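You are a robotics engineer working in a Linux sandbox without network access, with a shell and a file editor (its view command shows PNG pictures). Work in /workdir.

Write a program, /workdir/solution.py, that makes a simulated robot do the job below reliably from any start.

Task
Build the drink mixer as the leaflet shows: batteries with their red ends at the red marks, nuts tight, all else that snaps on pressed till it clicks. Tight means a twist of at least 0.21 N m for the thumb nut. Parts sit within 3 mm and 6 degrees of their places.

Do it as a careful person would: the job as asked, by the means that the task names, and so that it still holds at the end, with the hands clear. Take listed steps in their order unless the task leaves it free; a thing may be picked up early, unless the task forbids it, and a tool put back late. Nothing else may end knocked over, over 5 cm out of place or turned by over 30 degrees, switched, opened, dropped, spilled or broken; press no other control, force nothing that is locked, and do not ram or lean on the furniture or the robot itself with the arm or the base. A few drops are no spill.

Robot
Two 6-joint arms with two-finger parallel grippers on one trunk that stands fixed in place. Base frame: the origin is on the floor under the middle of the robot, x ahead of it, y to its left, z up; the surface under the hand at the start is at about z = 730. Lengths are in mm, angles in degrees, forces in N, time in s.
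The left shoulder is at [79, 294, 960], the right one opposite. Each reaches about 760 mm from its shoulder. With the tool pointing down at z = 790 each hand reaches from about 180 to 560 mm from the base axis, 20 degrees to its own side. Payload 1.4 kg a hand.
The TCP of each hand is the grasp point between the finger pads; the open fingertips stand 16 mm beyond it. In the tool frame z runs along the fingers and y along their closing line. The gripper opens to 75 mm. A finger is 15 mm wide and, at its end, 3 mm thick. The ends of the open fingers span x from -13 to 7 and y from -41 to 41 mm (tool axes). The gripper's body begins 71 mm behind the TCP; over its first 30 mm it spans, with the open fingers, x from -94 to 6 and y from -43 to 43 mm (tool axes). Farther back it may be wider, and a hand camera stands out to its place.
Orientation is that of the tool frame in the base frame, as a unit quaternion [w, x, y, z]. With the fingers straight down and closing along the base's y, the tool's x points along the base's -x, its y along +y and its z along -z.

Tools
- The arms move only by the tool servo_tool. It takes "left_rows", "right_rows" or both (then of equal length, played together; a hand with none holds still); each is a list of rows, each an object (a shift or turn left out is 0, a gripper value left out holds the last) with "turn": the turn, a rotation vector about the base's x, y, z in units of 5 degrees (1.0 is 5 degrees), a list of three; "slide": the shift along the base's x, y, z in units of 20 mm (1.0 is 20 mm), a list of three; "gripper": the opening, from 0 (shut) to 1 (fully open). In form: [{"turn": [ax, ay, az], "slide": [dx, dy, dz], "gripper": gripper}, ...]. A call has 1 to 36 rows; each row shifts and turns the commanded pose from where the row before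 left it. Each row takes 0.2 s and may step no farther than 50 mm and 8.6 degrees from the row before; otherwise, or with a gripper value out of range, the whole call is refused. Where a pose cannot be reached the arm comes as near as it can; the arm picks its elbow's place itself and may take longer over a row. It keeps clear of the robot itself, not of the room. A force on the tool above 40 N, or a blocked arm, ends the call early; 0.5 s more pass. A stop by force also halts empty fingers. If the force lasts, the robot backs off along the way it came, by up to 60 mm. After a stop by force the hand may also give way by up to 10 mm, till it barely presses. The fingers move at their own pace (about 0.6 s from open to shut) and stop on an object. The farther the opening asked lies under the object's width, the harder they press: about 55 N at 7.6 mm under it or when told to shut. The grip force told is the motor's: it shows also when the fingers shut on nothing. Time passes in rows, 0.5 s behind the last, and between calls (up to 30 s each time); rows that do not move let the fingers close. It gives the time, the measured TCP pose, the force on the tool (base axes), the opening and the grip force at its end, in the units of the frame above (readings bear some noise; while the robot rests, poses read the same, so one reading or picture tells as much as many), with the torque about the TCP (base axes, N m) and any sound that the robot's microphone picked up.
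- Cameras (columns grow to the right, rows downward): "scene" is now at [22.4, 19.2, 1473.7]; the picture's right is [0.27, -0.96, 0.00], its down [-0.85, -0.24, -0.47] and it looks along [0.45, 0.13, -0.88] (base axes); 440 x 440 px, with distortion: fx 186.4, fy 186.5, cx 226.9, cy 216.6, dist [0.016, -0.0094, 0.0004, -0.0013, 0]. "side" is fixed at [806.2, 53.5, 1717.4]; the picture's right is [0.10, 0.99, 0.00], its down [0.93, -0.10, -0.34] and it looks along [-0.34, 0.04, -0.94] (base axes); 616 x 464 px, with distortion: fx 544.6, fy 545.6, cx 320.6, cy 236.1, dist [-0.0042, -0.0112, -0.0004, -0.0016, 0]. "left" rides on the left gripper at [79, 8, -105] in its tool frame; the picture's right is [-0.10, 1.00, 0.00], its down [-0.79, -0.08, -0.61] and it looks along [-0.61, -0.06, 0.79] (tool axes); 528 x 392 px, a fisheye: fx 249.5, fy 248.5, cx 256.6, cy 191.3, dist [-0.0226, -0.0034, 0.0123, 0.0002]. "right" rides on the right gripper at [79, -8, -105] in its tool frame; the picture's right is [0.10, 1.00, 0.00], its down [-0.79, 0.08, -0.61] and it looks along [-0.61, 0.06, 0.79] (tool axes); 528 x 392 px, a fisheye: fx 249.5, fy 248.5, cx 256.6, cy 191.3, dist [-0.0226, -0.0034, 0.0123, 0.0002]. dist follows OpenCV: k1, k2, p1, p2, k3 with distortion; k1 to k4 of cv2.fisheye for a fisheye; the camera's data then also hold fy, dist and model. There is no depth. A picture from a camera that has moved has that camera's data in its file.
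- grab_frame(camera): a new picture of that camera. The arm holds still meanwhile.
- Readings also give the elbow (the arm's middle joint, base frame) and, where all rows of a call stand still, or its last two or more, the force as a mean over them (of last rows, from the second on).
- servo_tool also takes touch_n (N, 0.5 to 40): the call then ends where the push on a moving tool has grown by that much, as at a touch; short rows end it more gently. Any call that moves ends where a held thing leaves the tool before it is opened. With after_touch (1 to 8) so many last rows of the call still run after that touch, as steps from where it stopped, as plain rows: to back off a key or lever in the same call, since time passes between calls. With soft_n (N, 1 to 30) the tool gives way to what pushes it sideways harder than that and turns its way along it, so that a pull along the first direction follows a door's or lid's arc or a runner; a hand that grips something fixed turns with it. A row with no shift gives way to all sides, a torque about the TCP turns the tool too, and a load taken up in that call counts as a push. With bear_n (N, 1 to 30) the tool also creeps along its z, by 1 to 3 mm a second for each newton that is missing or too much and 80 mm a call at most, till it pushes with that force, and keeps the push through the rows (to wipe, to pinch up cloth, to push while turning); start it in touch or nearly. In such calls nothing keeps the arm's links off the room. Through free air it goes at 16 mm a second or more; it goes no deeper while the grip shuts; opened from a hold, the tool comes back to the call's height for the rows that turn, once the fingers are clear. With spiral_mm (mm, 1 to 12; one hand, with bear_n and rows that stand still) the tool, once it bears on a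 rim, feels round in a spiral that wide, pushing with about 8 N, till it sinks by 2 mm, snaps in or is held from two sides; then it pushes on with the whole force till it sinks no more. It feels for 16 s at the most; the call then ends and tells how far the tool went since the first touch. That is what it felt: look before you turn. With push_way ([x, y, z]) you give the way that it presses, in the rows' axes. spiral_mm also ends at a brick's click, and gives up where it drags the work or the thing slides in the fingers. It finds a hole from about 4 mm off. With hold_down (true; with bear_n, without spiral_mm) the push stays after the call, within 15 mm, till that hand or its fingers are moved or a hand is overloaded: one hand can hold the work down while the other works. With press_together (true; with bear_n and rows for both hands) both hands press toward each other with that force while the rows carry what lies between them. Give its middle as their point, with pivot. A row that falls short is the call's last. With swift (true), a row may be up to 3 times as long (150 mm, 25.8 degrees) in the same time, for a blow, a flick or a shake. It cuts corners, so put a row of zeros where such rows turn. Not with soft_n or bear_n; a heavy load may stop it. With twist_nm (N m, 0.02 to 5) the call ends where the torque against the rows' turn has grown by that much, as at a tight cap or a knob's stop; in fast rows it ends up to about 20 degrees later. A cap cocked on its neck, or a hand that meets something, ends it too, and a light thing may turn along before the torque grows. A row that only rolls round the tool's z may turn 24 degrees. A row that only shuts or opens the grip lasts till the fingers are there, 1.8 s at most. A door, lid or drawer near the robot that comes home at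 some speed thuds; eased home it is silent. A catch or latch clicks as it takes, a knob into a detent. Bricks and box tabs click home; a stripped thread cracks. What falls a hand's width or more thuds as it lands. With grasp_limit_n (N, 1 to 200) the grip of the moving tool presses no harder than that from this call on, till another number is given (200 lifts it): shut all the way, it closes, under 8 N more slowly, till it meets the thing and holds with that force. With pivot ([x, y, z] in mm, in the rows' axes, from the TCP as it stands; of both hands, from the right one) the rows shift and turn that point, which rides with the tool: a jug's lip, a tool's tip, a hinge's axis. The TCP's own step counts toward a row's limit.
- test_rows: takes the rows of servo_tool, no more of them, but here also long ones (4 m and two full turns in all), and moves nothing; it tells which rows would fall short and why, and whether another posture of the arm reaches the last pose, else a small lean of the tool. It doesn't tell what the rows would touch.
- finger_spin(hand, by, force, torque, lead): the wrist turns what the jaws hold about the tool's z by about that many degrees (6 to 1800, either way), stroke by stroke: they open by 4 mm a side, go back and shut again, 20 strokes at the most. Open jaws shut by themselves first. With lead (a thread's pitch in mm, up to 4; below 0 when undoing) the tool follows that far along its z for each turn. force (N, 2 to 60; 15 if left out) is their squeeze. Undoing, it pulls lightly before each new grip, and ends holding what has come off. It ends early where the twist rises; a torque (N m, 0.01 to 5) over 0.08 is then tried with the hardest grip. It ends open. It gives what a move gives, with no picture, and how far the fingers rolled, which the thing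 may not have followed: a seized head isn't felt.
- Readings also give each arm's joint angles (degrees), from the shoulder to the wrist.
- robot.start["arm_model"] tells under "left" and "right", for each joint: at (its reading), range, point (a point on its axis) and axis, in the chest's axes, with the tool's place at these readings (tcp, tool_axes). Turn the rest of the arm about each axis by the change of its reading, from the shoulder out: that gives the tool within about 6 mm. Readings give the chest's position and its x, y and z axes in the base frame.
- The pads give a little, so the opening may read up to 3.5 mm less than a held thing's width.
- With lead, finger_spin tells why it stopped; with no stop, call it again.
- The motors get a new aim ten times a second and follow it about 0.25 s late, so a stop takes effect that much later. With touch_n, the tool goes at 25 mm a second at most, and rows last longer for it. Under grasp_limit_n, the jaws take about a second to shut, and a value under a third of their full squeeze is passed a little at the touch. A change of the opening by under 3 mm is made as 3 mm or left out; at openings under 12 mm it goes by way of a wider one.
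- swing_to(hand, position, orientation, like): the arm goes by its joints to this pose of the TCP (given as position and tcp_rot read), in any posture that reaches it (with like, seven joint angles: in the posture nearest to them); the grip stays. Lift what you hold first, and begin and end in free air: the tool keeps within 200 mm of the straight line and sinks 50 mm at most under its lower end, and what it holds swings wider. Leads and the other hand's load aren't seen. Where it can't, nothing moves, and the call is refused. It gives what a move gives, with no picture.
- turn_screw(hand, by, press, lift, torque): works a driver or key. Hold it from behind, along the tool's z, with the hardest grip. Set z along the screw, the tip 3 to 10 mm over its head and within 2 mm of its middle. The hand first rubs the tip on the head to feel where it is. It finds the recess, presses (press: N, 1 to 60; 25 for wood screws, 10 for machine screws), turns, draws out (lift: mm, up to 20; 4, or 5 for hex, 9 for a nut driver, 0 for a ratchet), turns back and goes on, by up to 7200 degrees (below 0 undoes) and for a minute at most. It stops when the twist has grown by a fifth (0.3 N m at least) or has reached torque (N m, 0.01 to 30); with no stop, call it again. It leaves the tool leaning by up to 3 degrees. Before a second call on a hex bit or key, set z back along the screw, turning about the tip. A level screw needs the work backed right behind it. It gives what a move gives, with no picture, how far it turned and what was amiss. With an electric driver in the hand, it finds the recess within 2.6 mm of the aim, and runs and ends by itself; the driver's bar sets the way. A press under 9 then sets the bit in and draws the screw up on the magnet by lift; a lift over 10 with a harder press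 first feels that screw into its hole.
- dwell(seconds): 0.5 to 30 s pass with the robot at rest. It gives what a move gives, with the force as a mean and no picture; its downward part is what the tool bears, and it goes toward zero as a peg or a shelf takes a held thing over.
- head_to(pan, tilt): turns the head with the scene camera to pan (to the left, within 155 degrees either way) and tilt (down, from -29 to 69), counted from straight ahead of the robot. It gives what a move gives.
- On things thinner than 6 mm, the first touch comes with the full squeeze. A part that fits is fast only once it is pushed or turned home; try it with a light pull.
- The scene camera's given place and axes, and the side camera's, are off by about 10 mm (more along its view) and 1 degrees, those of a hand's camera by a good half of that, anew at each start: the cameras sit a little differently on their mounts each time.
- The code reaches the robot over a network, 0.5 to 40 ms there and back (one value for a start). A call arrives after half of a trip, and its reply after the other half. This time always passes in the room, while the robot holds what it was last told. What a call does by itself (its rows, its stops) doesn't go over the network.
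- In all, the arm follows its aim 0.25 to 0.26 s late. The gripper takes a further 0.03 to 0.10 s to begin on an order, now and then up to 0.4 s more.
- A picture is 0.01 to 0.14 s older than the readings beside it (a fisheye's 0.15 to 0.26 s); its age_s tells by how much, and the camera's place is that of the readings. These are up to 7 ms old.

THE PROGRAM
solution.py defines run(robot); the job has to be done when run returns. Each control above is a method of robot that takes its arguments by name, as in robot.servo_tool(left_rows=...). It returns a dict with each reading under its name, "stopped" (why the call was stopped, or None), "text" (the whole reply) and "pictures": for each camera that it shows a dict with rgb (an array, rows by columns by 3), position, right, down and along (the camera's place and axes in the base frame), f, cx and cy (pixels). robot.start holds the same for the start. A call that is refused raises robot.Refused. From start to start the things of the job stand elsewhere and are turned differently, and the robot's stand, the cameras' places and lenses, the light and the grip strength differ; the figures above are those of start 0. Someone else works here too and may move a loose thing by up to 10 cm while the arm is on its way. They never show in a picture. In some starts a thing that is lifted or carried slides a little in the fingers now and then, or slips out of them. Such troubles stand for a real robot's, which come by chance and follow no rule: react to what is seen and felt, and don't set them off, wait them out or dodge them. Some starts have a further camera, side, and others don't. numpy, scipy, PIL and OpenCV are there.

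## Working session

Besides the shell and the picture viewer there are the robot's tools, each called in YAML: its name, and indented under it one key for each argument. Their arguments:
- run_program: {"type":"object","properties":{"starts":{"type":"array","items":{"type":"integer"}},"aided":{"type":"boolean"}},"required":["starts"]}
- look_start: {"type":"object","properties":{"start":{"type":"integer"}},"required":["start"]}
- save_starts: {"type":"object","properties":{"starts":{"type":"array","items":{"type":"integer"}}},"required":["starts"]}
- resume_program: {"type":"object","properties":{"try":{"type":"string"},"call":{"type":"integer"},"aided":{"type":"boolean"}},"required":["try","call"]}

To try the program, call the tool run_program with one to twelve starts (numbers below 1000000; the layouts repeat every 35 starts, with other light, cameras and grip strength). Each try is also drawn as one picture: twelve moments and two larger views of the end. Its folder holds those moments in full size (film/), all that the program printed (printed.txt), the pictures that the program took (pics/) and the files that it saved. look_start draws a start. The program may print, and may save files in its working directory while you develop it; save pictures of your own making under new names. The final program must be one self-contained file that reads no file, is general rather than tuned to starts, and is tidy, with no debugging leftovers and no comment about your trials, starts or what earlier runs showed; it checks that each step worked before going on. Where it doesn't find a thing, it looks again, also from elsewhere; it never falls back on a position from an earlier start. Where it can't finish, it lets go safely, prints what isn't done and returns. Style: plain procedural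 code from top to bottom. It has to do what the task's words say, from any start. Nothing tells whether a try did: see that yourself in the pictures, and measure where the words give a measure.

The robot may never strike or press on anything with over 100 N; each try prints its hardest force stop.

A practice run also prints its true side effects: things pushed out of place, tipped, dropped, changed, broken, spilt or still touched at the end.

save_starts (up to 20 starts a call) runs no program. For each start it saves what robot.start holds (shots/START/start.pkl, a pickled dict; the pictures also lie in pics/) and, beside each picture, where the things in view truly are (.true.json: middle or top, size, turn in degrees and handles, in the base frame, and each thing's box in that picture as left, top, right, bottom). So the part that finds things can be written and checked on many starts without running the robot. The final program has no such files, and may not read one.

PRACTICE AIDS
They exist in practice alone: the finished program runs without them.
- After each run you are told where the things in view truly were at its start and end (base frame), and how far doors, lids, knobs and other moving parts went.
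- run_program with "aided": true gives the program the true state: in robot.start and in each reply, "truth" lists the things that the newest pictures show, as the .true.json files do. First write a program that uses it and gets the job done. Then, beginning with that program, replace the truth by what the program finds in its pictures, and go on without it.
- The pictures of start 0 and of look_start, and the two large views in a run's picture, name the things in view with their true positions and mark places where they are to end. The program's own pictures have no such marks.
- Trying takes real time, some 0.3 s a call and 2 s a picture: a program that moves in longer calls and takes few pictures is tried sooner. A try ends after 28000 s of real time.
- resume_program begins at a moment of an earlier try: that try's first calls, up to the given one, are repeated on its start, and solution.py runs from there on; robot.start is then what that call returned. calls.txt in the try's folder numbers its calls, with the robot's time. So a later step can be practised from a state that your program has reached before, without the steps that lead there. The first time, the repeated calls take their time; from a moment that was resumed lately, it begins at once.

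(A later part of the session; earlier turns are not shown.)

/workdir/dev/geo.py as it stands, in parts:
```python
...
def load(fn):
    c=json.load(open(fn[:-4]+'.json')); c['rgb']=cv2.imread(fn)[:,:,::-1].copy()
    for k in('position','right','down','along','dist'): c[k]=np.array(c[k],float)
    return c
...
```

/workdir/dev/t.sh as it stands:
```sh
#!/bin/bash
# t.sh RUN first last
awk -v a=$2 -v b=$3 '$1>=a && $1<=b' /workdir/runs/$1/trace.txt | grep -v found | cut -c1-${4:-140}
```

run_program:
  starts: [262,263,265,268,269,270,271,274,275]

```text
start 262: the program ran to its end; ended at 3510 s after 2801 calls; force stops 0; side effects: none; picture: runs/041_start262/film.png
truly, at the start (base frame, mm): mixer base middle [510.0, -83.0, 815.0], turned -87.0 degrees; drip dish middle [648.0, 226.0, 736.0], turned -90.0 degrees; steel beaker middle [801.0, 173.0, 775.0], turned -88.0 degrees; motor bridge middle [516.0, -308.0, 736.0], turned -24.0 degrees; post sleeve middle [475.0, -397.0, 795.0], turned -90.0 degrees; buffer ring middle [623.0, -33.0, 734.0], turned 22.0 degrees; post sleeve middle [525.0, -397.0, 795.0], turned -90.0 degrees; buffer ring middle [367.0, -2.0, 734.0], turned 44.0 degrees; whisk middle [691.0, -399.0, 786.0], turned -14.0 degrees; mixer battery middle [613.0, 146.0, 737.0], turned 137.0 degrees; mixer battery middle [273.0, -6.0, 737.0], turned -74.0 degrees; mixer battery middle [380.0, -137.0, 737.0], turned -62.0 degrees; mixer battery middle [346.0, -62.0, 737.0], turned 59.0 degrees; thumb nut middle [274.0, -145.0, 737.0], turned 126.0 degrees; thumb nut middle [317.0, -241.0, 737.0], turned -126.0 degrees; battery cover middle [477.0, 230.0, 740.0], turned -100.0 degrees
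truly, at the end (base frame, mm): mixer base middle [502.0, -86.0, 815.0], turned -84.0 degrees; drip dish middle [506.0, -136.0, 760.0], turned 168.0 degrees; steel beaker middle [507.0, -136.0, 804.0], turned -64.0 degrees; motor bridge middle [508.0, -135.0, 874.0], turned 96.0 degrees; post sleeve middle [513.0, -190.0, 811.0], turned 20.0 degrees; buffer ring middle [502.0, -82.0, 884.0], turned 123.0 degrees; post sleeve middle [502.0, -82.0, 811.0], turned 24.0 degrees; buffer ring middle [513.0, -189.0, 884.0], turned -174.0 degrees; whisk middle [508.0, -135.0, 836.0], turned 9.0 degrees; mixer battery middle [535.0, 4.0, 761.0], turned -84.0 degrees; mixer battery middle [479.0, -2.0, 761.0], turned -84.0 degrees; mixer battery middle [507.0, 1.0, 761.0], turned -84.0 degrees; mixer battery middle [451.0, -5.0, 761.0], turned -84.0 degrees; thumb nut middle [513.0, -189.0, 896.0], turned 85.0 degrees; thumb nut middle [501.0, -82.0, 896.0], turned -93.0 degrees; battery cover middle [493.0, 0.0, 778.0], turned -84.0 degrees
Trouble: the dish does not go in
Trouble: the nut does not go in
The mixer is built.

start 263: the program ran to its end; ended at 2409 s after 1718 calls; force stops 0; side effects: none; picture: runs/041_start263/film.png
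truly, at the start (base frame, mm): mixer base middle [481.0, 26.0, 815.0], turned -89.0 degrees; drip dish middle [573.0, 291.0, 736.0], turned -93.0 degrees; steel beaker middle [529.0, 214.0, 775.0], turned -90.0 degrees; motor bridge middle [267.0, -39.0, 736.0], turned -161.0 degrees; post sleeve middle [425.0, -297.0, 795.0], turned -90.0 degrees; buffer ring middle [299.0, 351.0, 734.0], turned 27.0 degrees; post sleeve middle [475.0, -297.0, 795.0], turned -90.0 degrees; buffer ring middle [616.0, -132.0, 734.0], turned 85.0 degrees; whisk middle [640.0, -227.0, 786.0], turned -178.0 degrees; mixer battery middle [289.0, 208.0, 737.0], turned 116.0 degrees; mixer battery middle [345.0, 172.0, 737.0], turned -109.0 degrees; mixer battery middle [289.0, 104.0, 737.0], turned -34.0 degrees; mixer battery middle [284.0, 277.0, 737.0], turned 178.0 degrees; thumb nut middle [331.0, -176.0, 737.0], turned -122.0 degrees; thumb nut middle [535.0, -240.0, 737.0], turned -4.0 degrees; battery cover middle [441.0, 301.0, 740.0], turned -97.0 degrees
truly, at the end (base frame, mm): mixer base middle [480.0, 26.0, 815.0], turned -89.0 degrees; drip dish middle [482.0, -25.0, 760.0], turned -53.0 degrees; steel beaker middle [481.0, -25.0, 804.0], turned 133.0 degrees; motor bridge middle [481.0, -24.0, 874.0], turned 90.0 degrees; post sleeve middle [482.0, -78.0, 811.0], turned -88.0 degrees; buffer ring middle [480.0, 29.0, 884.0], turned -94.0 degrees; post sleeve middle [480.0, 29.0, 811.0], turned -73.0 degrees; buffer ring middle [481.0, -78.0, 884.0], turned 81.0 degrees; whisk middle [480.0, -24.0, 836.0], turned -134.0 degrees; mixer battery middle [438.0, 111.0, 761.0], turned -89.0 degrees; mixer battery middle [494.0, 112.0, 762.0], turned -90.0 degrees; mixer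 battery middle [522.0, 112.0, 761.0], turned -90.0 degrees; mixer battery middle [466.0, 111.0, 761.0], turned -90.0 degrees; thumb nut middle [482.0, -78.0, 896.0], turned -146.0 degrees; thumb nut middle [480.0, 30.0, 896.0], turned 2.0 degrees; battery cover middle [480.0, 112.0, 778.0], turned -90.0 degrees
Trouble: the bridge slipped out of the fingers
Trouble: the nut is not where it was
The mixer is built.

start 265: the program ran to its end; ended at 2755 s after 1949 calls; force stops 0; side effects: none; picture: runs/041_start265/film.png
truly, at the start (base frame, mm): mixer base middle [527.0, 182.0, 815.0], turned -93.0 degrees; drip dish middle [716.0, 460.0, 736.0], turned -75.0 degrees; steel beaker middle [313.0, 317.0, 775.0], turned 57.0 degrees; motor bridge middle [499.0, -6.0, 736.0], turned 2.0 degrees; post sleeve middle [475.0, -147.0, 795.0], turned -90.0 degrees; buffer ring middle [381.0, 190.0, 734.0], turned -113.0 degrees; post sleeve middle [525.0, -147.0, 795.0], turned -90.0 degrees; buffer ring middle [633.0, -26.0, 734.0], turned 16.0 degrees; whisk middle [355.0, 110.0, 786.0], turned -128.0 degrees; mixer battery middle [717.0, 371.0, 737.0], turned 131.0 degrees; mixer battery middle [643.0, 216.0, 737.0], turned -120.0 degrees; mixer battery middle [501.0, 368.0, 741.0], turned 90.0 degrees; mixer battery middle [380.0, 230.0, 737.0], turned -176.0 degrees; thumb nut middle [290.0, -66.0, 737.0], turned 31.0 degrees; thumb nut middle [388.0, -171.0, 737.0], turned 113.0 degrees; battery cover middle [470.0, 480.0, 740.0], turned -97.0 degrees
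truly, at the end (base frame, mm): mixer base middle [433.0, 74.0, 815.0], turned -127.0 degrees; drip dish middle [401.0, 34.0, 760.0], turned -91.0 degrees; steel beaker middle [400.0, 34.0, 804.0], turned -137.0 degrees; motor bridge middle [403.0, 33.0, 874.0], turned -127.0 degrees; post sleeve middle [370.0, -9.0, 811.0], turned -52.0 degrees; buffer ring middle [436.0, 77.0, 884.0], turned 164.0 degrees; post sleeve middle [436.0, 77.0, 811.0], turned -67.0 degrees; buffer ring middle [371.0, -9.0, 884.0], turned 55.0 degrees; whisk middle [403.0, 33.0, 836.0], turned -75.0 degrees; mixer battery middle [473.0, 151.0, 761.0], turned -127.0 degrees; mixer battery middle [451.0, 168.0, 761.0], turned -127.0 degrees; mixer battery middle [518.0, 118.0, 761.0], turned -126.0 degrees; thumb nut middle [435.0, 77.0, 896.0], turned -30.0 degrees; thumb nut middle [370.0, -9.0, 896.0], turned 40.0 degrees; battery cover middle [484.0, 143.0, 778.0], turned -127.0 degrees; speed knob middle [408.0, 125.0, 763.0], turned -38.0 degrees
Trouble: the hand is held back
Trouble: the nut is off its post
Trouble: no nut is to be seen
The mixer is built.

start 268: the program ran to its end; ended at 2738 s after 2017 calls; force stops 0; side effects: none; picture: runs/041_start268/film.png
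truly, at the start (base frame, mm): mixer base middle [540.0, 178.0, 815.0], turned -90.0 degrees; drip dish middle [595.0, 466.0, 736.0], turned 109.0 degrees; steel beaker middle [621.0, 363.0, 775.0], turned 47.0 degrees; motor bridge middle [495.0, -3.0, 736.0], turned -12.0 degrees; post sleeve middle [475.0, -147.0, 795.0], turned -90.0 degrees; buffer ring middle [532.0, -99.0, 734.0], turned -53.0 degrees; post sleeve middle [525.0, -147.0, 795.0], turned -90.0 degrees; buffer ring middle [280.0, 397.0, 734.0], turned 75.0 degrees; whisk middle [618.0, 1.0, 786.0], turned 146.0 degrees; mixer battery middle [276.0, 299.0, 737.0], turned -150.0 degrees; mixer battery middle [376.0, 225.0, 737.0], turned 111.0 degrees; mixer battery middle [361.0, 311.0, 737.0], turned 167.0 degrees; mixer battery middle [386.0, 114.0, 737.0], turned 123.0 degrees; thumb nut middle [251.0, 54.0, 737.0], turned 36.0 degrees; thumb nut middle [415.0, -143.0, 737.0], turned -44.0 degrees; battery cover middle [486.0, 477.0, 740.0], turned -179.0 degrees
truly, at the end (base frame, mm): mixer base middle [480.0, 179.0, 815.0], turned -101.0 degrees; drip dish middle [472.0, 130.0, 760.0], turned 93.0 degrees; steel beaker middle [471.0, 130.0, 804.0], turned -57.0 degrees; motor bridge middle [471.0, 130.0, 874.0], turned -101.0 degrees; post sleeve middle [461.0, 77.0, 811.0], turned -74.0 degrees; buffer ring middle [462.0, 77.0, 884.0], turned 66.0 degrees; post sleeve middle [481.0, 183.0, 811.0], turned -116.0 degrees; buffer ring middle [481.0, 183.0, 884.0], turned -120.0 degrees; whisk middle [471.0, 129.0, 836.0], turned 162.0 degrees; mixer battery middle [509.0, 261.0, 761.0], turned -101.0 degrees; mixer battery middle [482.0, 266.0, 761.0], turned -101.0 degrees; mixer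 battery middle [537.0, 256.0, 761.0], turned -101.0 degrees; mixer battery middle [454.0, 271.0, 761.0], turned -101.0 degrees; thumb nut middle [480.0, 183.0, 896.0], turned -169.0 degrees; thumb nut middle [461.0, 77.0, 896.0], turned -61.0 degrees; battery cover middle [496.0, 264.0, 778.0], turned -101.0 degrees
Trouble: the whisk is not where it was
The mixer is built.

start 269: the program ran to its end; ended at 2171 s after 1530 calls; force stops 0; side effects: none; picture: runs/041_start269/film.png
truly, at the start (base frame, mm): mixer base middle [500.0, -84.0, 815.0], turned -97.0 degrees; drip dish middle [546.0, 192.0, 736.0], turned 0.0 degrees; steel beaker middle [568.0, 105.0, 775.0], turned 3.0 degrees; motor bridge middle [301.0, -225.0, 736.0], turned -48.0 degrees; post sleeve middle [425.0, -397.0, 795.0], turned -90.0 degrees; buffer ring middle [434.0, -356.0, 734.0], turned 27.0 degrees; post sleeve middle [475.0, -397.0, 795.0], turned -90.0 degrees; buffer ring middle [377.0, -328.0, 734.0], turned -28.0 degrees; whisk middle [310.0, -425.0, 786.0], turned 98.0 degrees; mixer battery middle [477.0, 260.0, 737.0], turned -130.0 degrees; mixer battery middle [482.0, 188.0, 737.0], turned 68.0 degrees; mixer battery middle [360.0, 144.0, 737.0], turned 71.0 degrees; mixer battery middle [250.0, -42.0, 737.0], turned 125.0 degrees; thumb nut middle [463.0, -263.0, 737.0], turned -28.0 degrees; thumb nut middle [579.0, -335.0, 737.0], turned -155.0 degrees; battery cover middle [226.0, 107.0, 740.0], turned 26.0 degrees
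truly, at the end (base frame, mm): mixer base middle [435.0, -81.0, 815.0], turned -94.0 degrees; drip dish middle [433.0, -131.0, 760.0], turned -32.0 degrees; steel beaker middle [431.0, -132.0, 804.0], turned -105.0 degrees; motor bridge middle [432.0, -131.0, 874.0], turned 86.0 degrees; post sleeve middle [436.0, -77.0, 811.0], turned 57.0 degrees; buffer ring middle [436.0, -77.0, 884.0], turned -40.0 degrees; post sleeve middle [427.0, -184.0, 811.0], turned 21.0 degrees; buffer ring middle [428.0, -184.0, 884.0], turned -17.0 degrees; whisk middle [432.0, -130.0, 836.0], turned -101.0 degrees; mixer battery middle [483.0, 2.0, 761.0], turned -94.0 degrees; mixer battery middle [455.0, 4.0, 761.0], turned -94.0 degrees; mixer battery middle [399.0, 8.0, 761.0], turned -94.0 degrees; mixer battery middle [427.0, 6.0, 761.0], turned -94.0 degrees; thumb nut middle [427.0, -185.0, 896.0], turned -17.0 degrees; thumb nut middle [435.0, -77.0, 896.0], turned 149.0 degrees; battery cover middle [441.0, 5.0, 778.0], turned 85.0 degrees
Trouble: the battery is not where it was
The mixer is built.

start 270: the program ran to its end; ended at 2198 s after 1540 calls; force stops 0; side effects: none; picture: runs/041_start270/film.png
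truly, at the start (base frame, mm): mixer base middle [503.0, 47.0, 815.0], turned -97.0 degrees; drip dish middle [369.0, 382.0, 736.0], turned -74.0 degrees; steel beaker middle [559.0, 336.0, 775.0], turned 3.0 degrees; motor bridge middle [276.0, -53.0, 736.0], turned 95.0 degrees; post sleeve middle [425.0, -247.0, 795.0], turned -90.0 degrees; buffer ring middle [351.0, 233.0, 734.0], turned -39.0 degrees; post sleeve middle [475.0, -247.0, 795.0], turned -90.0 degrees; buffer ring middle [300.0, -154.0, 734.0], turned 174.0 degrees; whisk middle [631.0, -164.0, 786.0], turned -179.0 degrees; mixer battery middle [482.0, 385.0, 737.0], turned 164.0 degrees; mixer battery middle [370.0, 132.0, 737.0], turned 132.0 degrees; mixer battery middle [295.0, 159.0, 737.0], turned 167.0 degrees; mixer battery middle [361.0, -93.0, 737.0], turned -148.0 degrees; thumb nut middle [298.0, -231.0, 737.0], turned 123.0 degrees; thumb nut middle [422.0, -137.0, 737.0], turned 27.0 degrees; battery cover middle [259.0, 258.0, 740.0], turned 3.0 degrees
truly, at the end (base frame, mm): mixer base middle [447.0, 71.0, 815.0], turned -96.0 degrees; drip dish middle [443.0, 20.0, 760.0], turned -40.0 degrees; steel beaker middle [441.0, 21.0, 804.0], turned -108.0 degrees; motor bridge middle [442.0, 21.0, 874.0], turned 84.0 degrees; post sleeve middle [436.0, -33.0, 811.0], turned -127.0 degrees; buffer ring middle [447.0, 75.0, 884.0], turned -92.0 degrees; post sleeve middle [447.0, 75.0, 811.0], turned -81.0 degrees; buffer ring middle [436.0, -33.0, 884.0], turned 76.0 degrees; whisk middle [441.0, 21.0, 836.0], turned -156.0 degrees; mixer battery middle [442.0, 158.0, 761.0], turned -96.0 degrees; mixer battery middle [414.0, 160.0, 761.0], turned -96.0 degrees; mixer battery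 middle [470.0, 155.0, 761.0], turned -97.0 degrees; mixer battery middle [498.0, 152.0, 761.0], turned -96.0 degrees; thumb nut middle [436.0, -33.0, 896.0], turned 80.0 degrees; thumb nut middle [447.0, 75.0, 896.0], turned -32.0 degrees; battery cover middle [456.0, 156.0, 778.0], turned -96.0 degrees
Trouble: the battery is not where it was
The mixer is built.

start 271: the program ran to its end; ended at 2494 s after 1833 calls; force stops 0; side effects: none; picture: runs/041_start271/film.png
truly, at the start (base frame, mm): mixer base middle [524.0, -84.0, 815.0], turned -89.0 degrees; drip dish middle [519.0, 240.0, 736.0], turned 152.0 degrees; steel beaker middle [637.0, 203.0, 775.0], turned 91.0 degrees; motor bridge middle [531.0, -301.0, 736.0], turned 33.0 degrees; post sleeve middle [475.0, -397.0, 795.0], turned -90.0 degrees; buffer ring middle [426.0, 229.0, 734.0], turned -101.0 degrees; post sleeve middle [525.0, -397.0, 795.0], turned -90.0 degrees; buffer ring middle [647.0, 37.0, 734.0], turned -53.0 degrees; whisk middle [409.0, -392.0, 786.0], turned 95.0 degrees; mixer battery middle [344.0, 103.0, 737.0], turned -135.0 degrees; mixer battery middle [294.0, 200.0, 737.0], turned 48.0 degrees; mixer battery middle [393.0, -31.0, 737.0], turned 83.0 degrees; mixer battery middle [549.0, 159.0, 737.0], turned 135.0 degrees; thumb nut middle [262.0, -200.0, 737.0], turned 53.0 degrees; thumb nut middle [304.0, -295.0, 737.0], turned 23.0 degrees; battery cover middle [275.0, -38.0, 740.0], turned 33.0 degrees
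truly, at the end (base frame, mm): mixer base middle [444.0, -87.0, 815.0], turned -76.0 degrees; drip dish middle [455.0, -135.0, 760.0], turned 58.0 degrees; steel beaker middle [455.0, -135.0, 804.0], turned 104.0 degrees; motor bridge middle [457.0, -136.0, 874.0], turned -76.0 degrees; post sleeve middle [469.0, -187.0, 811.0], turned -107.0 degrees; buffer ring middle [444.0, -83.0, 884.0], turned -162.0 degrees; post sleeve middle [444.0, -83.0, 811.0], turned 43.0 degrees; buffer ring middle [469.0, -188.0, 884.0], turned -70.0 degrees; whisk middle [457.0, -136.0, 836.0], turned 47.0 degrees; mixer battery middle [410.0, -6.0, 761.0], turned -76.0 degrees; mixer battery middle [437.0, 0.0, 761.0], turned -77.0 degrees; mixer battery middle [464.0, 7.0, 761.0], turned -77.0 degrees; mixer battery middle [383.0, -13.0, 761.0], turned -76.0 degrees; thumb nut middle [443.0, -83.0, 896.0], turned -62.0 degrees; thumb nut middle [469.0, -188.0, 896.0], turned -91.0 degrees; battery cover middle [424.0, -3.0, 778.0], turned -76.0 degrees
Trouble: the beaker is not where it was
Trouble: the beaker is not where it was
The mixer is built.

start 274: the program ran to its end; ended at 2681 s after 1883 calls; force stops 0; side effects: none; picture: runs/041_start274/film.png
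truly, at the start (base frame, mm): mixer base middle [536.0, 69.0, 815.0], turned -89.0 degrees; drip dish middle [641.0, 287.0, 736.0], turned -145.0 degrees; steel beaker middle [408.0, 131.0, 775.0], turned 90.0 degrees; motor bridge middle [340.0, -29.0, 736.0], turned -2.0 degrees; post sleeve middle [475.0, -247.0, 795.0], turned -90.0 degrees; buffer ring middle [385.0, 286.0, 734.0], turned -7.0 degrees; post sleeve middle [525.0, -247.0, 795.0], turned -90.0 degrees; buffer ring middle [456.0, -93.0, 734.0], turned -114.0 degrees; whisk middle [732.0, -193.0, 786.0], turned 161.0 degrees; mixer battery middle [315.0, 212.0, 737.0], turned 162.0 degrees; mixer battery middle [313.0, 45.0, 737.0], turned -169.0 degrees; mixer battery middle [501.0, 268.0, 741.0], turned 90.0 degrees; mixer battery middle [542.0, 365.0, 737.0], turned 131.0 degrees; thumb nut middle [301.0, -185.0, 737.0], turned -87.0 degrees; thumb nut middle [369.0, -228.0, 737.0], turned 17.0 degrees; battery cover middle [403.0, 391.0, 740.0], turned -101.0 degrees
truly, at the end (base frame, mm): mixer base middle [440.0, 73.0, 815.0], turned -89.0 degrees; drip dish middle [441.0, 21.0, 760.0], turned -114.0 degrees; steel beaker middle [440.0, 19.0, 804.0], turned 34.0 degrees; motor bridge middle [441.0, 22.0, 874.0], turned -89.0 degrees; post sleeve middle [442.0, -31.0, 811.0], turned 2.0 degrees; buffer ring middle [440.0, 77.0, 884.0], turned -34.0 degrees; post sleeve middle [440.0, 76.0, 811.0], turned -42.0 degrees; buffer ring middle [442.0, -31.0, 884.0], turned -140.0 degrees; whisk middle [441.0, 22.0, 836.0], turned -1.0 degrees; mixer battery middle [480.0, 160.0, 761.0], turned -89.0 degrees; mixer battery middle [452.0, 159.0, 761.0], turned -90.0 degrees; mixer battery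 middle [424.0, 158.0, 761.0], turned -89.0 degrees; mixer battery middle [396.0, 158.0, 761.0], turned -89.0 degrees; thumb nut middle [440.0, 77.0, 896.0], turned -76.0 degrees; thumb nut middle [442.0, -31.0, 896.0], turned 24.0 degrees; battery cover middle [438.0, 159.0, 778.0], turned -89.0 degrees
Trouble: the fingers missed the battery
Trouble: the base is not where it was
The mixer is built.

start 275: the program ran to its end; ended at 2177 s after 1582 calls; force stops 0; side effects: none; picture: runs/041_start275/film.png
truly, at the start (base frame, mm): mixer base middle [501.0, -70.0, 815.0], turned -91.0 degrees; drip dish middle [541.0, 205.0, 736.0], turned 48.0 degrees; steel beaker middle [542.0, 113.0, 775.0], turned -97.0 degrees; motor bridge middle [435.0, -255.0, 736.0], turned 0.0 degrees; post sleeve middle [425.0, -397.0, 795.0], turned -90.0 degrees; buffer ring middle [548.0, -285.0, 734.0], turned -171.0 degrees; post sleeve middle [475.0, -397.0, 795.0], turned -90.0 degrees; buffer ring middle [247.0, -91.0, 734.0], turned 11.0 degrees; whisk middle [363.0, -198.0, 786.0], turned -73.0 degrees; mixer battery middle [381.0, -28.0, 737.0], turned -84.0 degrees; mixer battery middle [235.0, 10.0, 737.0], turned -49.0 degrees; mixer battery middle [355.0, -138.0, 737.0], turned -168.0 degrees; mixer battery middle [604.0, 17.0, 737.0], turned -92.0 degrees; thumb nut middle [236.0, -279.0, 737.0], turned -72.0 degrees; thumb nut middle [536.0, -340.0, 737.0], turned -59.0 degrees; battery cover middle [267.0, 210.0, 740.0], turned -89.0 degrees
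truly, at the end (base frame, mm): mixer base middle [468.0, -67.0, 815.0], turned -79.0 degrees; drip dish middle [477.0, -116.0, 760.0], turned 49.0 degrees; steel beaker middle [477.0, -115.0, 804.0], turned -56.0 degrees; motor bridge middle [478.0, -116.0, 874.0], turned -78.0 degrees; post sleeve middle [467.0, -63.0, 811.0], turned 71.0 degrees; buffer ring middle [467.0, -64.0, 884.0], turned -161.0 degrees; post sleeve middle [489.0, -169.0, 811.0], turned -78.0 degrees; buffer ring middle [489.0, -169.0, 884.0], turned -143.0 degrees; whisk middle [478.0, -116.0, 836.0], turned -48.0 degrees; mixer battery middle [410.0, 9.0, 762.0], turned -79.0 degrees; mixer battery middle [492.0, 26.0, 761.0], turned -78.0 degrees; mixer battery middle [465.0, 20.0, 761.0], turned -79.0 degrees; mixer battery middle [437.0, 14.0, 761.0], turned -79.0 degrees; thumb nut middle [467.0, -63.0, 896.0], turned -98.0 degrees; thumb nut middle [489.0, -169.0, 896.0], turned -156.0 degrees; battery cover middle [451.0, 17.0, 778.0], turned -78.0 degrees
The mixer is built.
```

```bash
cd /workdir; grep -B14 -m1 "TROUBLE the dish" runs/041_start262/trace.txt | cut -c1-110 | tail -8; grep "JOB dish\|MOVE dish\|JOB nut\|MOVE nut\|TROUB\|TIGHTEN" runs/041_start262/trace.txt | cut -c1-130; echo; grep "JOB nut\|MOVE nut\|TROUB\|TIGHTEN\|held back\|found nut" runs/041_start265/trace.txt | cut -c1-150; echo; grep -B4 "TROUB" runs/041_start271/trace.txt runs/041_start274/trace.txt -h | cut -c1-130
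```

```text
864   base [ 2.3 -4.9  0.9] [0.1 0.5 2.3] m 0.44
868   in hand [-0.   0.   0.2] [-0.1  0.5 -0.1] m 0.45 0.18 0.15 0.16
868   base [-0.1 -0.7 -0.7] [-0.2 -0.4  0.5] m 0.42
877   touch (6, 0) 4.3 [2.  5.7 8.5] [0.1 0.4 0.7] F[-7.4  6.6  2.8]
889   touch (0, 0) 1.8 [ 0.7 -0.4  5.7] [ 0.1 -0.4  0.1] F[-0.6  0.   0.8]
889   down 5.8 [ 0.7 -0.4  5.7] [ 0.1 -0.4  0.1] F[-0.6  0.   0.8]
890   pushed [-0.3 -5.2 -1.8] [-1.1  0.1 -0.1] F[ 0.9 -0.1  6.2]
897 TROUBLE the dish does not go in @ fit_next mount
801 JOB dish [643.1 243.2] [50.  0.] ('left', 7) tilt 48 15 60 merit 42
897 TROUBLE the dish does not go in @ fit_next mount
970 JOB dish [334.4 -72.9] [50.  0.] ('right', 17) tilt 48 135 135 merit 42
1469 JOB nut [ 278.9 -139. ] [104.   0.] ('right', 2) tilt 20 285 345 merit 53
1674 TIGHTEN right 20 165 30
1842 JOB nut [ 325.2 -233.9] [-4.  0.] ('right', 2) tilt 20 75 225 merit 52
2230 TROUBLE the nut does not go in @ fit_nuts fit_next mount
2305 JOB nut [338.6  -1.8] [-4.  0.] ('right', 1) tilt 30 0 225 merit 51
2424 TIGHTEN right 35 180 45

54 found nut 0.60@286,-66,730 0.56@385,-171,730 0.07@548,-518,729
788   held back [  3.1   3.7 -12.1] [ 1.6 -0.2 -0.4] [1.2, -0.4, 3.0]
788 TROUBLE the hand is held back @ fit_next mount centre settle
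843 found nut 0.60@286,-66,730 0.58@385,-171,730
1150 JOB nut [ 385.5 -171.4] [104.   0.] ('right', 5) tilt 10 60 135 merit 54
1238 TIGHTEN right 10 225 45
1375 JOB nut [286.5 -66.6] [-4.  0.] ('left', 6) tilt 20 300 30 merit 53
1434 TIGHTEN left 20 135 15
1645 TROUBLE the nut is off its post @ fit_nuts tighten
1697 found nut 0.18@431,77,895 0.08@552,-519,729
1697 TROUBLE no nut is to be seen @ fit_nuts fit_next
1749 found nut 0.35@430,78,891 0.09@574,-143,730
1754 TIGHTEN left 10 165 -15

764 CK 1001s cpu 117s
764 JOB beaker [648.5 195.2] [50.  0.] ('left', 15) tilt 75 0 90 merit 36
770   fit beaker [ 1.4  2.2 -1.4] [-0.  -0.1  0. ] m 0.67 c 0.01 v 1
775   fit beaker [ 0.1 -0.   0. ] [-0.  -0.1  0. ] m 0.12 c -0.16 v 2
775 TROUBLE the beaker is not where it was @ fit_next pick grasp refit
--
828 found ring 0.70@654,29,728 0.59@436,223,729
828 CK 1116s cpu 139s
828 JOB beaker [647.6 195.3] [50.  0.] ('left', 14) tilt 69 0 90 merit 37
832   fit beaker [1.7 1.9 0.7] [-0.   0.1  0. ] m 0.38 c -0.02 v 1
832 TROUBLE the beaker is not where it was @ fit_next pick grasp refit
--
394   fit battery [ 0.3  0.6 -0. ] [-0.2 -0.   0.7] m 0.50 c 0.77 v 1
399   fit battery [ 0.2 -0.1  0.1] [-0.1 -0.   0.4] m 0.44 c 0.57 v 2
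406   fit battery [-0.1 -0.1  0. ] [ 0.2  0.  -0.9] m 0.36 c 0.42 v 3
408   shut battery [ 0.5  0.6 -0.8] [-0.1 -0.1  0.4] w 21.2
409 TROUBLE the fingers missed the battery @ fit_next move_away relocate pick grasp
--
1578   in hand [-0.9 -0.3  0.3] [-0.   0.5  0. ] m 0.36
1580   in hand [-0.2 -0.   0.1] [ 0.1  0.1 -0. ] m 0.36 0.39 0.22 0.21
1584   in hand [-0.4 -0.  -0.1] [ 0.1  0.2 -0. ] m 0.45 0.39 0.31 0.31
1584   base [0. 0. 0.] [0. 0. 0.] m 0.00
1584 TROUBLE the base is not where it was @ fit_next mount <genexpr> insert refit_base
```

```bash
cd /workdir && dev/t.sh 041_start262 801 897 120; echo; dev/t.sh 041_start262 1469 1674 120 | grep -v "in hand\|fit nut" | head -24; echo; dev/t.sh 041_start262 1842 2230 100 | grep -v "in hand\|fit nut" | head -24
```

```text
801   base [ 0.6 -0.5  1.1] [-0.1 -0.  -0.1] m 0.51
801   SITS cover [-0.5 -0.9  0.6] [ 0.2 -0.   0. ] m 0.56 0.55 c 0.98
801 CK 1061s cpu 103s
801 JOB dish [643.1 243.2] [50.  0.] ('left', 7) tilt 48 15 60 merit 42
805   fit dish [-2.2  0.6  0.5] [ 0. -0.  0.] m 0.41 c 0.60 v 1
811   fit dish [-0.4 -0.2  0.3] [ 0.1 -0.1  0. ] m 0.38 c 0.35 v 2
814   fit dish [ 0.2  0.1 -0.1] [ 0.2 -0.2  0.1] m 0.42 c 0.15 v 3
815   shut dish [ 1.4  0.2 -0.2] [-0.3 -0.2  0.3] w 1.5
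816   in hand [ 1.2 -0.2  0.7] [ 0.7 -1.1 -0.4] m 0.46
818   in hand [ 0.  -0.1 -0.1] [-0.5  0.2 -0.1] m 0.43 0.16 0.17 0.15
821   in hand [ 0.  -0.2 -0.2] [-0.6 -0.1  0. ] m 0.50 0.21 0.18 0.18
821   base [-0.9  2.2 -0.4] [0.  0.  0.1] m 0.45
824   in hand [-0.1 -0.1  0.2] [-0.2  0.6 -0. ] m 0.44 0.15 0.14 0.14
824   base [ 0.1 -0.6  0.2] [ 0.  -0.2  0.1] m 0.41
836   touch (6, 0) 5.0 [7.4 8.2 8.9] [ 0.9 -1.2  0. ] F[-7.2  5.1  4.6]
851   touch (0, 0) 1.5 [1.5 0.7 5.4] [ 0.2 -0.4  0. ] F[-0.7  0.3  0.3]
851   down 5.5 [1.5 0.7 5.4] [ 0.2 -0.4  0. ] F[-0.7  0.3  0.3]
852   pushed [ 1.  -2.5  1.3] [-0.5 -0.4 -0.3] F[ 0.9 -0.4  5.8]
864   in hand [-0.   0.1 -0.4] [-0.1 -0.   0. ] m 0.49 0.20 0.15 0.21
864   base [ 2.3 -4.9  0.9] [0.1 0.5 2.3] m 0.44
868   in hand [-0.   0.   0.2] [-0.1  0.5 -0.1] m 0.45 0.18 0.15 0.16
868   base [-0.1 -0.7 -0.7] [-0.2 -0.4  0.5] m 0.42
877   touch (6, 0) 4.3 [2.  5.7 8.5] [0.1 0.4 0.7] F[-7.4  6.6  2.8]
889   touch (0, 0) 1.8 [ 0.7 -0.4  5.7] [ 0.1 -0.4  0.1] F[-0.6  0.   0.8]
889   down 5.8 [ 0.7 -0.4  5.7] [ 0.1 -0.4  0.1] F[-0.6  0.   0.8]
890   pushed [-0.3 -5.2 -1.8] [-1.1  0.1 -0.1] F[ 0.9 -0.1  6.2]
897 TROUBLE the dish does not go in @ fit_next mount

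1469   base [-0.5  0.3 -0.4] [-0.   0.1 -0. ] m 0.65
1469   SITS ring [ 1.  -0.4  0. ] [ 0.1  0.1 -0. ] m 0.55 c 0.87
1469 CK 1807s cpu 202s
1469 JOB nut [ 278.9 -139. ] [104.   0.] ('right', 2) tilt 20 285 345 merit 53
1485   shut nut [-0.   0.3  0. ] [ 0.  -0.2  0.1] w 27.0
1491   base [ 0.2  0.8 -0.6] [-0.2  0.2  0.2] m 0.70
1494   base [ 1.1 -1.7  0.1] [-0.   0.  -0.1] m 0.69
1505   touch (6, 0) 1.5 [ 5.6 -0.7  5.4] [ 0.5  0.2 -0.1] F[-0.9 -1.5  2.2]
1518   touch (0, 0) 1.5 [0.3 0.9 5.5] [ 0.7 -0.2 -0.1] F[-0.1 -1.   1.1]
1530   touch (-2.3, 0) 1.5 [-3.1  0.9  5.5] [0.5 0.2 0.1] F[ 1.6 -0.9  3.1]
1543   touch (2.3, 0) 1.3 [ 0.8 -0.   5.3] [0.6 0.7 0.2] F[ 2.4 -0.8  3.9]
1554   touch (-1.2, 2) 1.2 [-2.7  3.2  5.2] [0.6 0.7 0.2] F[-6.5 -0.1  1.8]
1566   touch (-1.2, -2) 1.6 [-2.8 -1.6  5.6] [0.5 0.4 0.1] F[1.6 0.2 2.1]
1575   touch (1.2, 2) 1.6 [1.5 2.7 5.6] [0.7 0.2 0.2] F[ 1.2 -0.9  3.2]
1588   touch (1.2, -2) 0.6 [-0.2 -2.   4.6] [0.4 0.1 0.1] F[ 3.7 -1.4  4.3]
1598   touch (0, 0) 1.7 [-1.3  0.4  5.7] [0.4 0.3 0.1] F[1.5 0.2 2.7]
1610   touch (-4.5, 0) 1.6 [-4.7  1.   5.6] [ 0.3 -0.  -0. ] F[ 0.1 -0.3  1.4]
1619   touch (4.5, 0) 2.0 [ 4.2 -0.6  6. ] [ 0.6 -0.  -0. ] F[ 6.1 -0.7  3.3]
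1631   touch (-3.5, 2) 1.6 [-3.6  2.7  5.6] [-0.1  0.1 -0.1] F[-1.1 -0.4  1.9]
1642   touch (-3.5, -2) 1.4 [-4.  -0.8  5.4] [ 0.3  0.1 -0.2] F[-3.   0.2  1. ]
1657   touch (3.5, 2) 1.7 [3.8 1.8 5.7] [0.6 0.1 0.2] F[1.4 0.  2.5]
1670   touch (3.5, -2) -2.3 [ 2.3 -2.3  1.7] [0.3 0.1 0.1] F[ 0.2 -0.9  1.2]
1670   down 1.7 [ 2.3 -2.3  1.7] [0.3 0.1 0.1] F[ 0.2 -0.9  1.2]
1674   base [-0.1 -0.6 -0.2] [ 0.  -0.  -0.1] m 0.70

1842 CK 2282s cpu 215s
1842 JOB nut [ 325.2 -233.9] [-4.  0.] ('right', 2) tilt 20 75 225 merit 52
1860   shut nut [-0.8 -0.4  0.2] [ 0.1 -0.2 -0.1] w 26.8
1866   base [ 0.9 -1.4  0.5] [ 0.4 -0.  -0.2] m 0.58
1871   base [-0.9  2.  -0.7] [-0.3 -0.1  0.2] m 0.59
1885   touch (6, 0) -0.4 [-4.  -4.1  3.6] [ 0.1 -0.   0.1] F[0.5 1.4 2.1]
1897   touch (0, 0) -1.0 [1.8 1.6 3. ] [ 0.8 -0.4 -0.1] F[3.1 2.7 5.4]
1906   touch (-2.3, 0) -1.1 [2.3 1.7 2.9] [-0.1 -0.2 -0.1] F[-3.1 -1.9  0.8]
1919   touch (2.3, 0) -0.2 [-1.2 -0.4  3.8] [ 0.9  0.  -0. ] F[6.  5.7 4.1]
1930   touch (-1.2, 2) -1.3 [ 3.  -0.   2.7] [ 0.2 -0.1 -0.1] F[-0.8 -1.2  3.2]
1939   touch (-1.2, -2) -0.7 [-0.   3.2  3.3] [ 0.5  0.1 -0.3] F[0.5 1.4 3.5]
1952   touch (1.2, 2) -0.9 [ 0.7 -1.9  3.1] [0.6 0.2 0. ] F[-7.  -3.7 -0.4]
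1964   touch (1.2, -2) -1.0 [-1.3  1.3  3. ] [ 0.7 -0.3  0. ] F[-1.  -0.8  0.8]
1975   touch (0, 0) -1.0 [-0.2  0.7  3. ] [0.2 0.2 0. ] F[-2.7 -2.4  1.7]
1987   touch (-4.5, 0) -1.1 [3.4 4.  2.9] [ 0.7  0.2 -0.1] F[0.2 1.1 4.4]
1997   touch (4.5, 0) -0.7 [-4.6 -2.1  3.3] [0.4 0.2 0.2] F[-3.6 -2.8  0.8]
2011   touch (-3.5, 2) -0.9 [4.1 1.2 3.1] [ 0.4 -0.  -0. ] F[-0.8  0.7  2.5]
2023   touch (-3.5, -2) -1.1 [2.  4.6 2.9] [ 0.6 -0.3 -0. ] F[-1.2 -0.7  2.2]
2033   touch (3.5, 2) -0.7 [-1.9 -3.7  3.3] [ 0.2  0.1 -0.1] F[0.5 0.  1.2]
2046   touch (3.5, -2) -0.8 [-3.5 -0.3  3.2] [ 0.7  0.2 -0.1] F[1.2 0.3 3.5]
2050   base [-0.1 -0.9 -0.5] [ 0.1 -0.1  0. ] m 0.59
2053   base [1.5 0.7 0.9] [ 0.1 -0.2 -0. ] m 0.58
2063   touch (6, 0) -0.9 [-4.4 -3.5  3.1] [ 0.5 -0.  -0. ] F[-0.6 -1.2  1.7]
2078   touch (0, 0) -1.0 [1. 1. 3.] [ 0.6 -0.2 -0. ] F[1.4 1.5 4.6]
```

```bash
cd /workdir && dev/t.sh 041_start265 720 788 120 | tail -22; echo;  dev/t.sh 041_start265 1375 1800 130 | grep -v "in hand\|fit nut" ; dev/t.sh 041_start274 1555 1584 | head -3
```

```text
721   fit beaker [-0.1  0.   0.3] [-0. -0.  0.] m 0.52 c 0.95 v 2
724   fit beaker [-0.  -0.1  0.1] [-0.1 -0.   0.1] m 0.51 c 0.83 v 3
725   shut beaker [-0.4 -0.3 -0.7] [0.  0.  0.1] w 57.8
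726   in hand [0.1 0.2 0.1] [ 0.2  0.6 -0. ] m 0.45
728   in hand [ 0.4 -0.2  0.1] [-0.1 -0.2 -0. ] m 0.48 0.44 0.18 0.15
731   in hand [ 0.1  0.2 -0. ] [ 0.1 -0.   0. ] m 0.46 0.46 0.23 0.21
731   base [ 1.6 -0.8 -1.2] [ 0.2  0.1 -0.4] m 0.42
737   in hand [ 0.2  0.  -0. ] [ 0.  -0.1  0. ] m 0.45 0.37 0.20 0.23
737   base [0.3 0.8 0.2] [0.  0.  0.2] m 0.41
748   touch (0, 0) -6.4 [0.4 1.9 1.1] [0.3 0.  0.2] F[ 2.3 -1.2  1.2]
751   down 0.2 [1.3 1.8 0.3] [ 0.2 -0.3 -0.1] F[ 1.6 -1.9  5.2]
759   centred [-0.7  0.3  1.4] [-0.2  0.1  0.1] F[ 1.1 -0.8  0.2]
762   base [-0.4 -0.5  0.4] [-0.1 -0.1 -0.1] m 0.41
762   SITS beaker [-1.4  1.8  0.6] [ 0.   0.4 -0. ] m 0.53 0.53 c 0.84
762   centre [1.9 0.7 0. ]
781   base [-0.3 -0.2 -0.4] [-0.3  0.   0.1] m 0.39
781   SITS beaker [ 0.2 -2.7  0.5] [ 0.3  0.6 -0. ] m 0.50 0.50 c 0.87
781   centre [-3.  -0.1  0. ]
788   held back [  3.1   3.7 -12.1] [ 1.6 -0.2 -0.4] [1.2, -0.4, 3.0]
788 TROUBLE the hand is held back @ fit_next mount centre settle

1375 CK 1915s cpu 219s
1375 JOB nut [286.5 -66.6] [-4.  0.] ('left', 6) tilt 20 300 30 merit 53
1396   shut nut [ 0.2 -0.5 -0.6] [ 0.2 -0.1  0. ] w 27.1
1402   base [ 0.6 -1.2  0.6] [-0.4  0.3  0. ] m 0.47
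1405   base [-0.3 -0.4 -0.3] [-0.1 -0.  -0.1] m 0.49
1416   touch (6, 0) 1.3 [5.4 2.9 5.4] [ 0.1 -0.1 -0.1] F[ 1.2 -0.2  5.2]
1429   touch (0, 0) -3.1 [-0.8 -1.3  0.9] [-0.3  0.1  0.1] F[-3.4  1.8  3.5]
1429   down 0.9 [-0.8 -1.3  0.9] [-0.3  0.1  0.1] F[-3.4  1.8  3.5]
1434   base [ 0.3 -0.5  0.9] [ 0.1 -0.   0.2] m 0.51
1434   SITS nut [ 0.2 -0.2  0.1] [ 0.1  0.4 -0. ] m 0.49 0.49 c 0.80
1434 CK 1970s cpu 225s
1434 TIGHTEN left 20 135 15
1438   base [ 0.4  1.7 -1.6] [ 0.  -0.4  0.4] m 0.58
1444   stroke 0 120 [ 0.9 -1.6 -1.1] 166.0 [-0.06, -0.38, 0.07]
1453   stroke 1 120 [ 1.8 -1.6  0.2] 165.5838242624673 [0.0, 0.05, 0.04]
1463   stroke 2 120 [ 0.5 -1.2 -1.4] 165.16839582764783 [-0.17, -0.05, 0.05]
1472   stroke 3 120 [ 0.  -1.2  1.2] 164.75292256755114 [0.1, 0.11, 0.05]
1476   base [-1.  -0.1  0.7] [ 0.1  0.1 -0. ] m 0.55
1481   stroke 4 120 [-0.8 -0.5 -1. ] 164.33729049579696 [0.08, 0.02, 0.03]
1488   stroke 5 119 [-1.2 -0.1 -0.9] 163.92218248687288 [0.01, -0.03, 0.1]
1495   stroke 6 119 [ 2.  -0.8 -0.4] 163.50792327057556 [-0.06, 0.0, 0.04]
1506   stroke 7 120 [-1.6 -0.6 -1.9] 163.09429858135977 [0.04, 0.07, 0.1]
1510   base [ 0.2 -0.3 -0.1] [ 0.   0.1 -0.1] m 0.57
1515   stroke 8 119 [-1.7 -0.6 -0.4] 162.6784538883449 [-0.1, -0.16, 0.06]
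1523   stroke 9 120 [-0.4 -1.3 -0.5] 162.26419737569174 [-0.04, -0.13, 0.05]
1532   stroke 10 119 [ 0.1 -1.4 -1.5] 161.84763721745344 [-0.06, 0.19, 0.1]
1540   stroke 11 119 [-0.1 -0.8 -1.3] 161.43350907774445 [0.17, 0.45, 0.03]
1544   base [ 0.6  0.2 -1. ] [-0.  -0.  -0.1] m 0.57
1550   stroke 12 119 [ 0.8 -1.2 -2.5] 161.01944895192733 [-0.02, -0.03, 0.06]
1557   stroke 13 119 [ 0.1 -1.3 -0.2] 160.60473402041995 [0.08, 0.37, 0.05]
1565   stroke 14 119 [ 2.8 -1.5  0. ] 160.19028471334406 [-0.11, -0.05, 0.09]
1572   stroke 15 120 [ 0.5 -1.  -0.2] 159.77584147974102 [0.09, -0.28, 0.06]
1576   base [ 1.   0.4 -2.5] [ 0.   0.1 -0.1] m 0.51
1585   stroke 16 120 [ 2.5 -1.5  0.8] 159.36028494020908 [-0.01, -0.52, 0.01]
1593   stroke 17 119 [ 1.8 -1.6 -0.1] 159.0 [-0.08, -0.47, 0.1]
1604    ! stopped in row 5 (left hand): the torque grew by the amount asked; the commanded pose is now the measured one
1604   stroke 18 19 [ 0.1 -0.1  1.7] 159.0 [0.27, 0.27, -0.06]
1634   not tight [ 0.  8. 21. 19. 23. 28. 36. 24. 20. 20. 20. 15.  2.  1.  5.  3.]
1645 TROUBLE the nut is off its post @ fit_nuts tighten
1697 CK 2422s cpu 256s
1697 TROUBLE no nut is to be seen @ fit_nuts fit_next
1749 CK 2501s cpu 278s
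1754   base [ 1.1 -0.   0.2] [-0.1 -0.6 -0.2] m 0.54
1754   SITS nut [-0.4 -0.5 -0. ] [-0.   0.1  0. ] m 0.25 0.30 c 0.52
1754 CK 2512s cpu 280s
1754 TIGHTEN left 10 165 -15
1757   base [-0.5  0.5 -0.3] [ 0.1 -0.1  0.3] m 0.54
1762    ! stopped in row 2 (left hand): the torque grew by the amount asked; the commanded pose is now the measured one
1762   stroke 0 0 [-0.2 -0.7 -0.4] 166.0 [0.0, 0.05, -0.05]
1768   tight [ 0. 28. 46. 56.]
1769 CK 2527s cpu 281s
1769 JOB whisk [351.2 108.6] [50.  0.] ('right', 7) tilt 28 345 165 merit 48
1775   fit whisk [-1.   1.2 -0.5] [ 0.  -0.1  0.2] m 0.62 c 0.67 v 1
1779   fit whisk [0.1 0.2 0.7] [ 0.1 -0.2  0.3] m 0.53 c 0.71 v 2
1788   fit whisk [0.1 0.  0.2] [-0.  -0.2  0.1] m 0.48 c 0.57 v 3
1789   shut whisk [-0.1 -0.3 -0.4] [-0.1 -0.2 -0.2] w 28.4
1797   base [-0.8 -0.9 -0.5] [ 0.1  0.2 -0.4] m 0.71
1563   fit whisk [ 0.1 -0.1 -0.2] [-0. -0. -0.] m 0.35 c -0.51 v 2
1571   fit whisk [-1.3 -0.6 -0. ] [-0.1  0.2 -0.1] m 0.38 c 0.15 v 3
1577   shut whisk [ 1.9 -0.7  1. ] [ 0.2  0.2 -0.1] w 28.2
```

```bash
cd /workdir && grep -h "tight \[" runs/03[7-9]*/trace.txt runs/04*/trace.txt | sed 's/^[0-9]* *//; s/\. */ /g; s/  */ /g' | awk '{printf "%s; ", $0}' | sed 's/tight \[ *0 //g; s/ \]//g' | fold -w 200; echo; grep "found base" runs/041_start265/trace.txt; awk '$1>=1600 && $1<=1645' runs/041_start265/servo.txt | cut -c1-150 | awk 'NR%3==0'; python3 - <<'E'
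import pickle,numpy as np
for n in (1434,1697):
    T=pickle.load(open('/workdir/runs/041_start265/ck/%d.pkl'%n,'rb'))['things'][0]['T']; print(T[:3,3],np.degrees(np.arctan2(T[1,0],T[0,0])))
E
```

```text
15 20 27 31 34 46 46; 15 22 25 35 37 45 53; 18 26 26 32 39 44 51; not 15 7 16 17 21 22; 30 36 30 30 19 14 1 4 10 28 42 50; 19 28 36 37 46 52; 18 25 33 33 43 47; 19 26 33 38 40 46; not 14 21 21 17 15 2
2 29; 24 29 36 38 47; 18 26 28 32 39 48; 17 19 26 26 33 37 46 55; 16 25 21 30 35 43 51; 18 20 27 28 34 47 48; 10 13 17 25 19 24 37 40 40 46; not 11 20 18 24 23 32 39 33 29 24 27 21 18 11 6; 22 30 24 2
2 25 28 23 18 7 2 6 15 33 48 41; not 10 14; 13 -2 18 17 17 23 27 32 39 45; 14 17 18 5 7 19 24 29 37 42 45; 18 22 21 26 26 20 13 20 32 37 39 44 53; 13 21 24 29 34 47 52; 16 25 29 33 43 44; -5 3 13 12 1
6 19 28 33 37 43 51; 18 21 26 31 36 41 45; 17 22 28 32 37 40 43 48; not 12 17; 17 27 26 35 37 46 46; 14 17 18 30 35 40 49; 19 31 32 36 40 49; 8 17 21 20 30 25 18 6 12 33 31 42 42 55; 15 23 27 28 37 39
 46; 14 21 24 25 33 35 45 51; not 16 18; 16 27 33 37 44 51; 18 21 24 30 37 49 41; not 15 22 30 29 41 42 41 41 29 24 22 7 27 39 43; 26 41 41 34 28 31 14 4 7 27 52 62; 9 13 19 23 24 46 38; 16 22 27 33 2
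8 39 38 50; 15 16 16 4 21 24 25 32 32 34 39 51; 21 31 33 46 60; 14 19 21 31 33 46 51; 14 22 23 29 33 33 29 23 17 7 4 24 35 45 51; not 14 14 19 25 27 28 32 35 29; 26 30 25 19 17 7 1 22 35 48 49; 16 22 
20 23 27 38 45 49; 14 26 32 29 46 51; 20 23 27 25 35 41 49; 14 18 23 23 21 20 22 6 2 20 28 39 44 45; 20 18 24 37 38 45 50; 14 20 23 27 27 29 42 39 51; 11 15 21 23 27 37 44 49; not 11 14; 19 26 32 33 4
5 41; 13 22 27 32 30 29 23 14 6 8 25 38 45 53; 13 21 23 31 37 42 49; 17 25 28 34 43 49; not 8 21 19 23 28 36 24 20 20 20 15 2 1 5 3; 28 46 56; 17 22 24 32 35 36 33 24 15 2 20 33 40 50; 16 22 28 32 33 
42 47; 13 22 28 36 40 48; 17 31 36 38 45 53; 19 20 28 36 39 47; 15 25 31 40 43 50; 15 23 27 32 36 44 54; 17 21 29 37 48 47; 19 30 37 39 44 46; 15 22 23 19 15 4 0 20 20 33 23 41 49; 20 26 30 36 43 47; 
not 14 21; 14 24 28 33 46 51; 
54 found base 0.48@522,182,729 0.12@801,49,730
843 found base 0.34@470,50,729 0.05@817,46,729
1697 found base 0.37@428,73,730 0.09@533,216,729
1749 found base 0.38@428,73,730 0.19@493,25,730
1602 l 2 [0 0 0] [0 0 0] -> [473.2  45.3 912.5] [ 34.5  45.9   0.   55.2  68.6 111.2  62.2] [-2.6  1.8 -0.4] 26.1 2248.9
1605 l 1 [1.1 0.6 5.1] [-0.2 -1.  -2.5] -> [473.9  47.5 912.9] [ 34.   40.3   0.   65.4  56.6 107.5  41. ] [-1.9  1.2 -0.5] 25.7 2252.8
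1608 l 2 [0 0 0] [0 0 0] -> [473.9  47.2 913.2] [ 34.1  39.4   0.   66.9  55.1 107.2  39. ] [ 2.3 -2.6  0.4] 25.7 2255.3
1611 l 1 [1.  0.7 5.3] [-0.2 -1.1 -2.4] -> [474.5  49.1 914.9] [ 33.9  37.    0.   71.   50.7 106.   33.9] [ 8.1 -8.1 -2.4] 25.7 2257.7
1614 l 2 [0 0 0] [0 0 0] -> [474.4  49.1 914.7] [ 33.8  36.4   0.   72.2  49.3 105.6  31.9] [ 4.1 -3.1 -4.6] 25.7 2260.2
1617 l 1 [0.7 0.7 5.4] [-0.3 -1.1 -2.5] -> [472.3  49.9 915.8] [ 33.6  34.1   0.   75.9  45.7 103.4  26.5] [  8.1 -10.9  -7.5] 26.1 2262.7
1620 l 2 [0 0 0] [0 0 0] -> [466.7  50.9 915.4] [ 33.5  32.9   0.   77.9  44.6 101.6  23. ] [ 1.9 -5.5 -9.5] 26.1 2265.4
1623 l 1 [-0.1  1.5  5.4] [-0.4 -1.  -2.6] -> [458.5  55.6 915.9] [33.1 30.7  0.  81.2 43.3 99.  17.6] [  1.4  -4.7 -10.6] 26.1 2267.7
1626 l 2 [0 0 0] [0 0 0] -> [454.7  60.2 915.5] [32.6 29.6  0.  82.7 42.9 97.5 14.4] [ -0.2  -5.2 -12.1] 26.1 2270.3
1629 l 1 [-0.3  2.6  5.4] [-0.5 -0.8 -2.7] -> [447.8  70.9 917.3] [31.2 27.5  0.  85.4 42.8 93.9  8.1] [  0.   -4.5 -15.4] 26.1 2272.6
1632 l 2 [0 0 0] [0 0 0] -> [445.6  75.3 919. ] [30.3 26.3  0.  86.7 42.4 91.8  5.8] [  0.5  -3.  -16. ] 26.1 2275.2
1635 l 7 [-35.8  12.7 -72.9] [ 7.4 13.  -0.1] -> [436.6  74.4 912.8] [30.7 26.2  0.  88.  42.5 90.1  3. ] [-1.3 -3.3 -3.1] 26.4 2278.7
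1638 l 12 [ 37.9 -29.3   1.1] [ 0.7 -2.3 57.6] -> [475.3  45.4 916.2] [ 34.3  45.3   0.   55.4  68.1 111.   62.3] [ 4.7 -2.1  1.1] 37.3 2284.0
1641 l 2 [0.3 0.2 0.4] [-0.1  0.  -0.1] -> [473.8  43.9 914. ] [ 34.5  45.8   0.   55.   68.5 111.1  62.3] [-2.   1.8 -1.6] 37.3 2286.8
1644 l 2 [0 0 0] [0 0 0] -> [473.3  44.4 911.9] [ 34.4  45.8   0.   55.5  68.2 110.9  62.3] [ 1.1 -0.8  0.3] 0.0 2289.7
[470.93891041  49.69153347 730.94294438] -103.02737883242243
[428.83895632  73.98930795 730.45152303] -126.5086881512885
```

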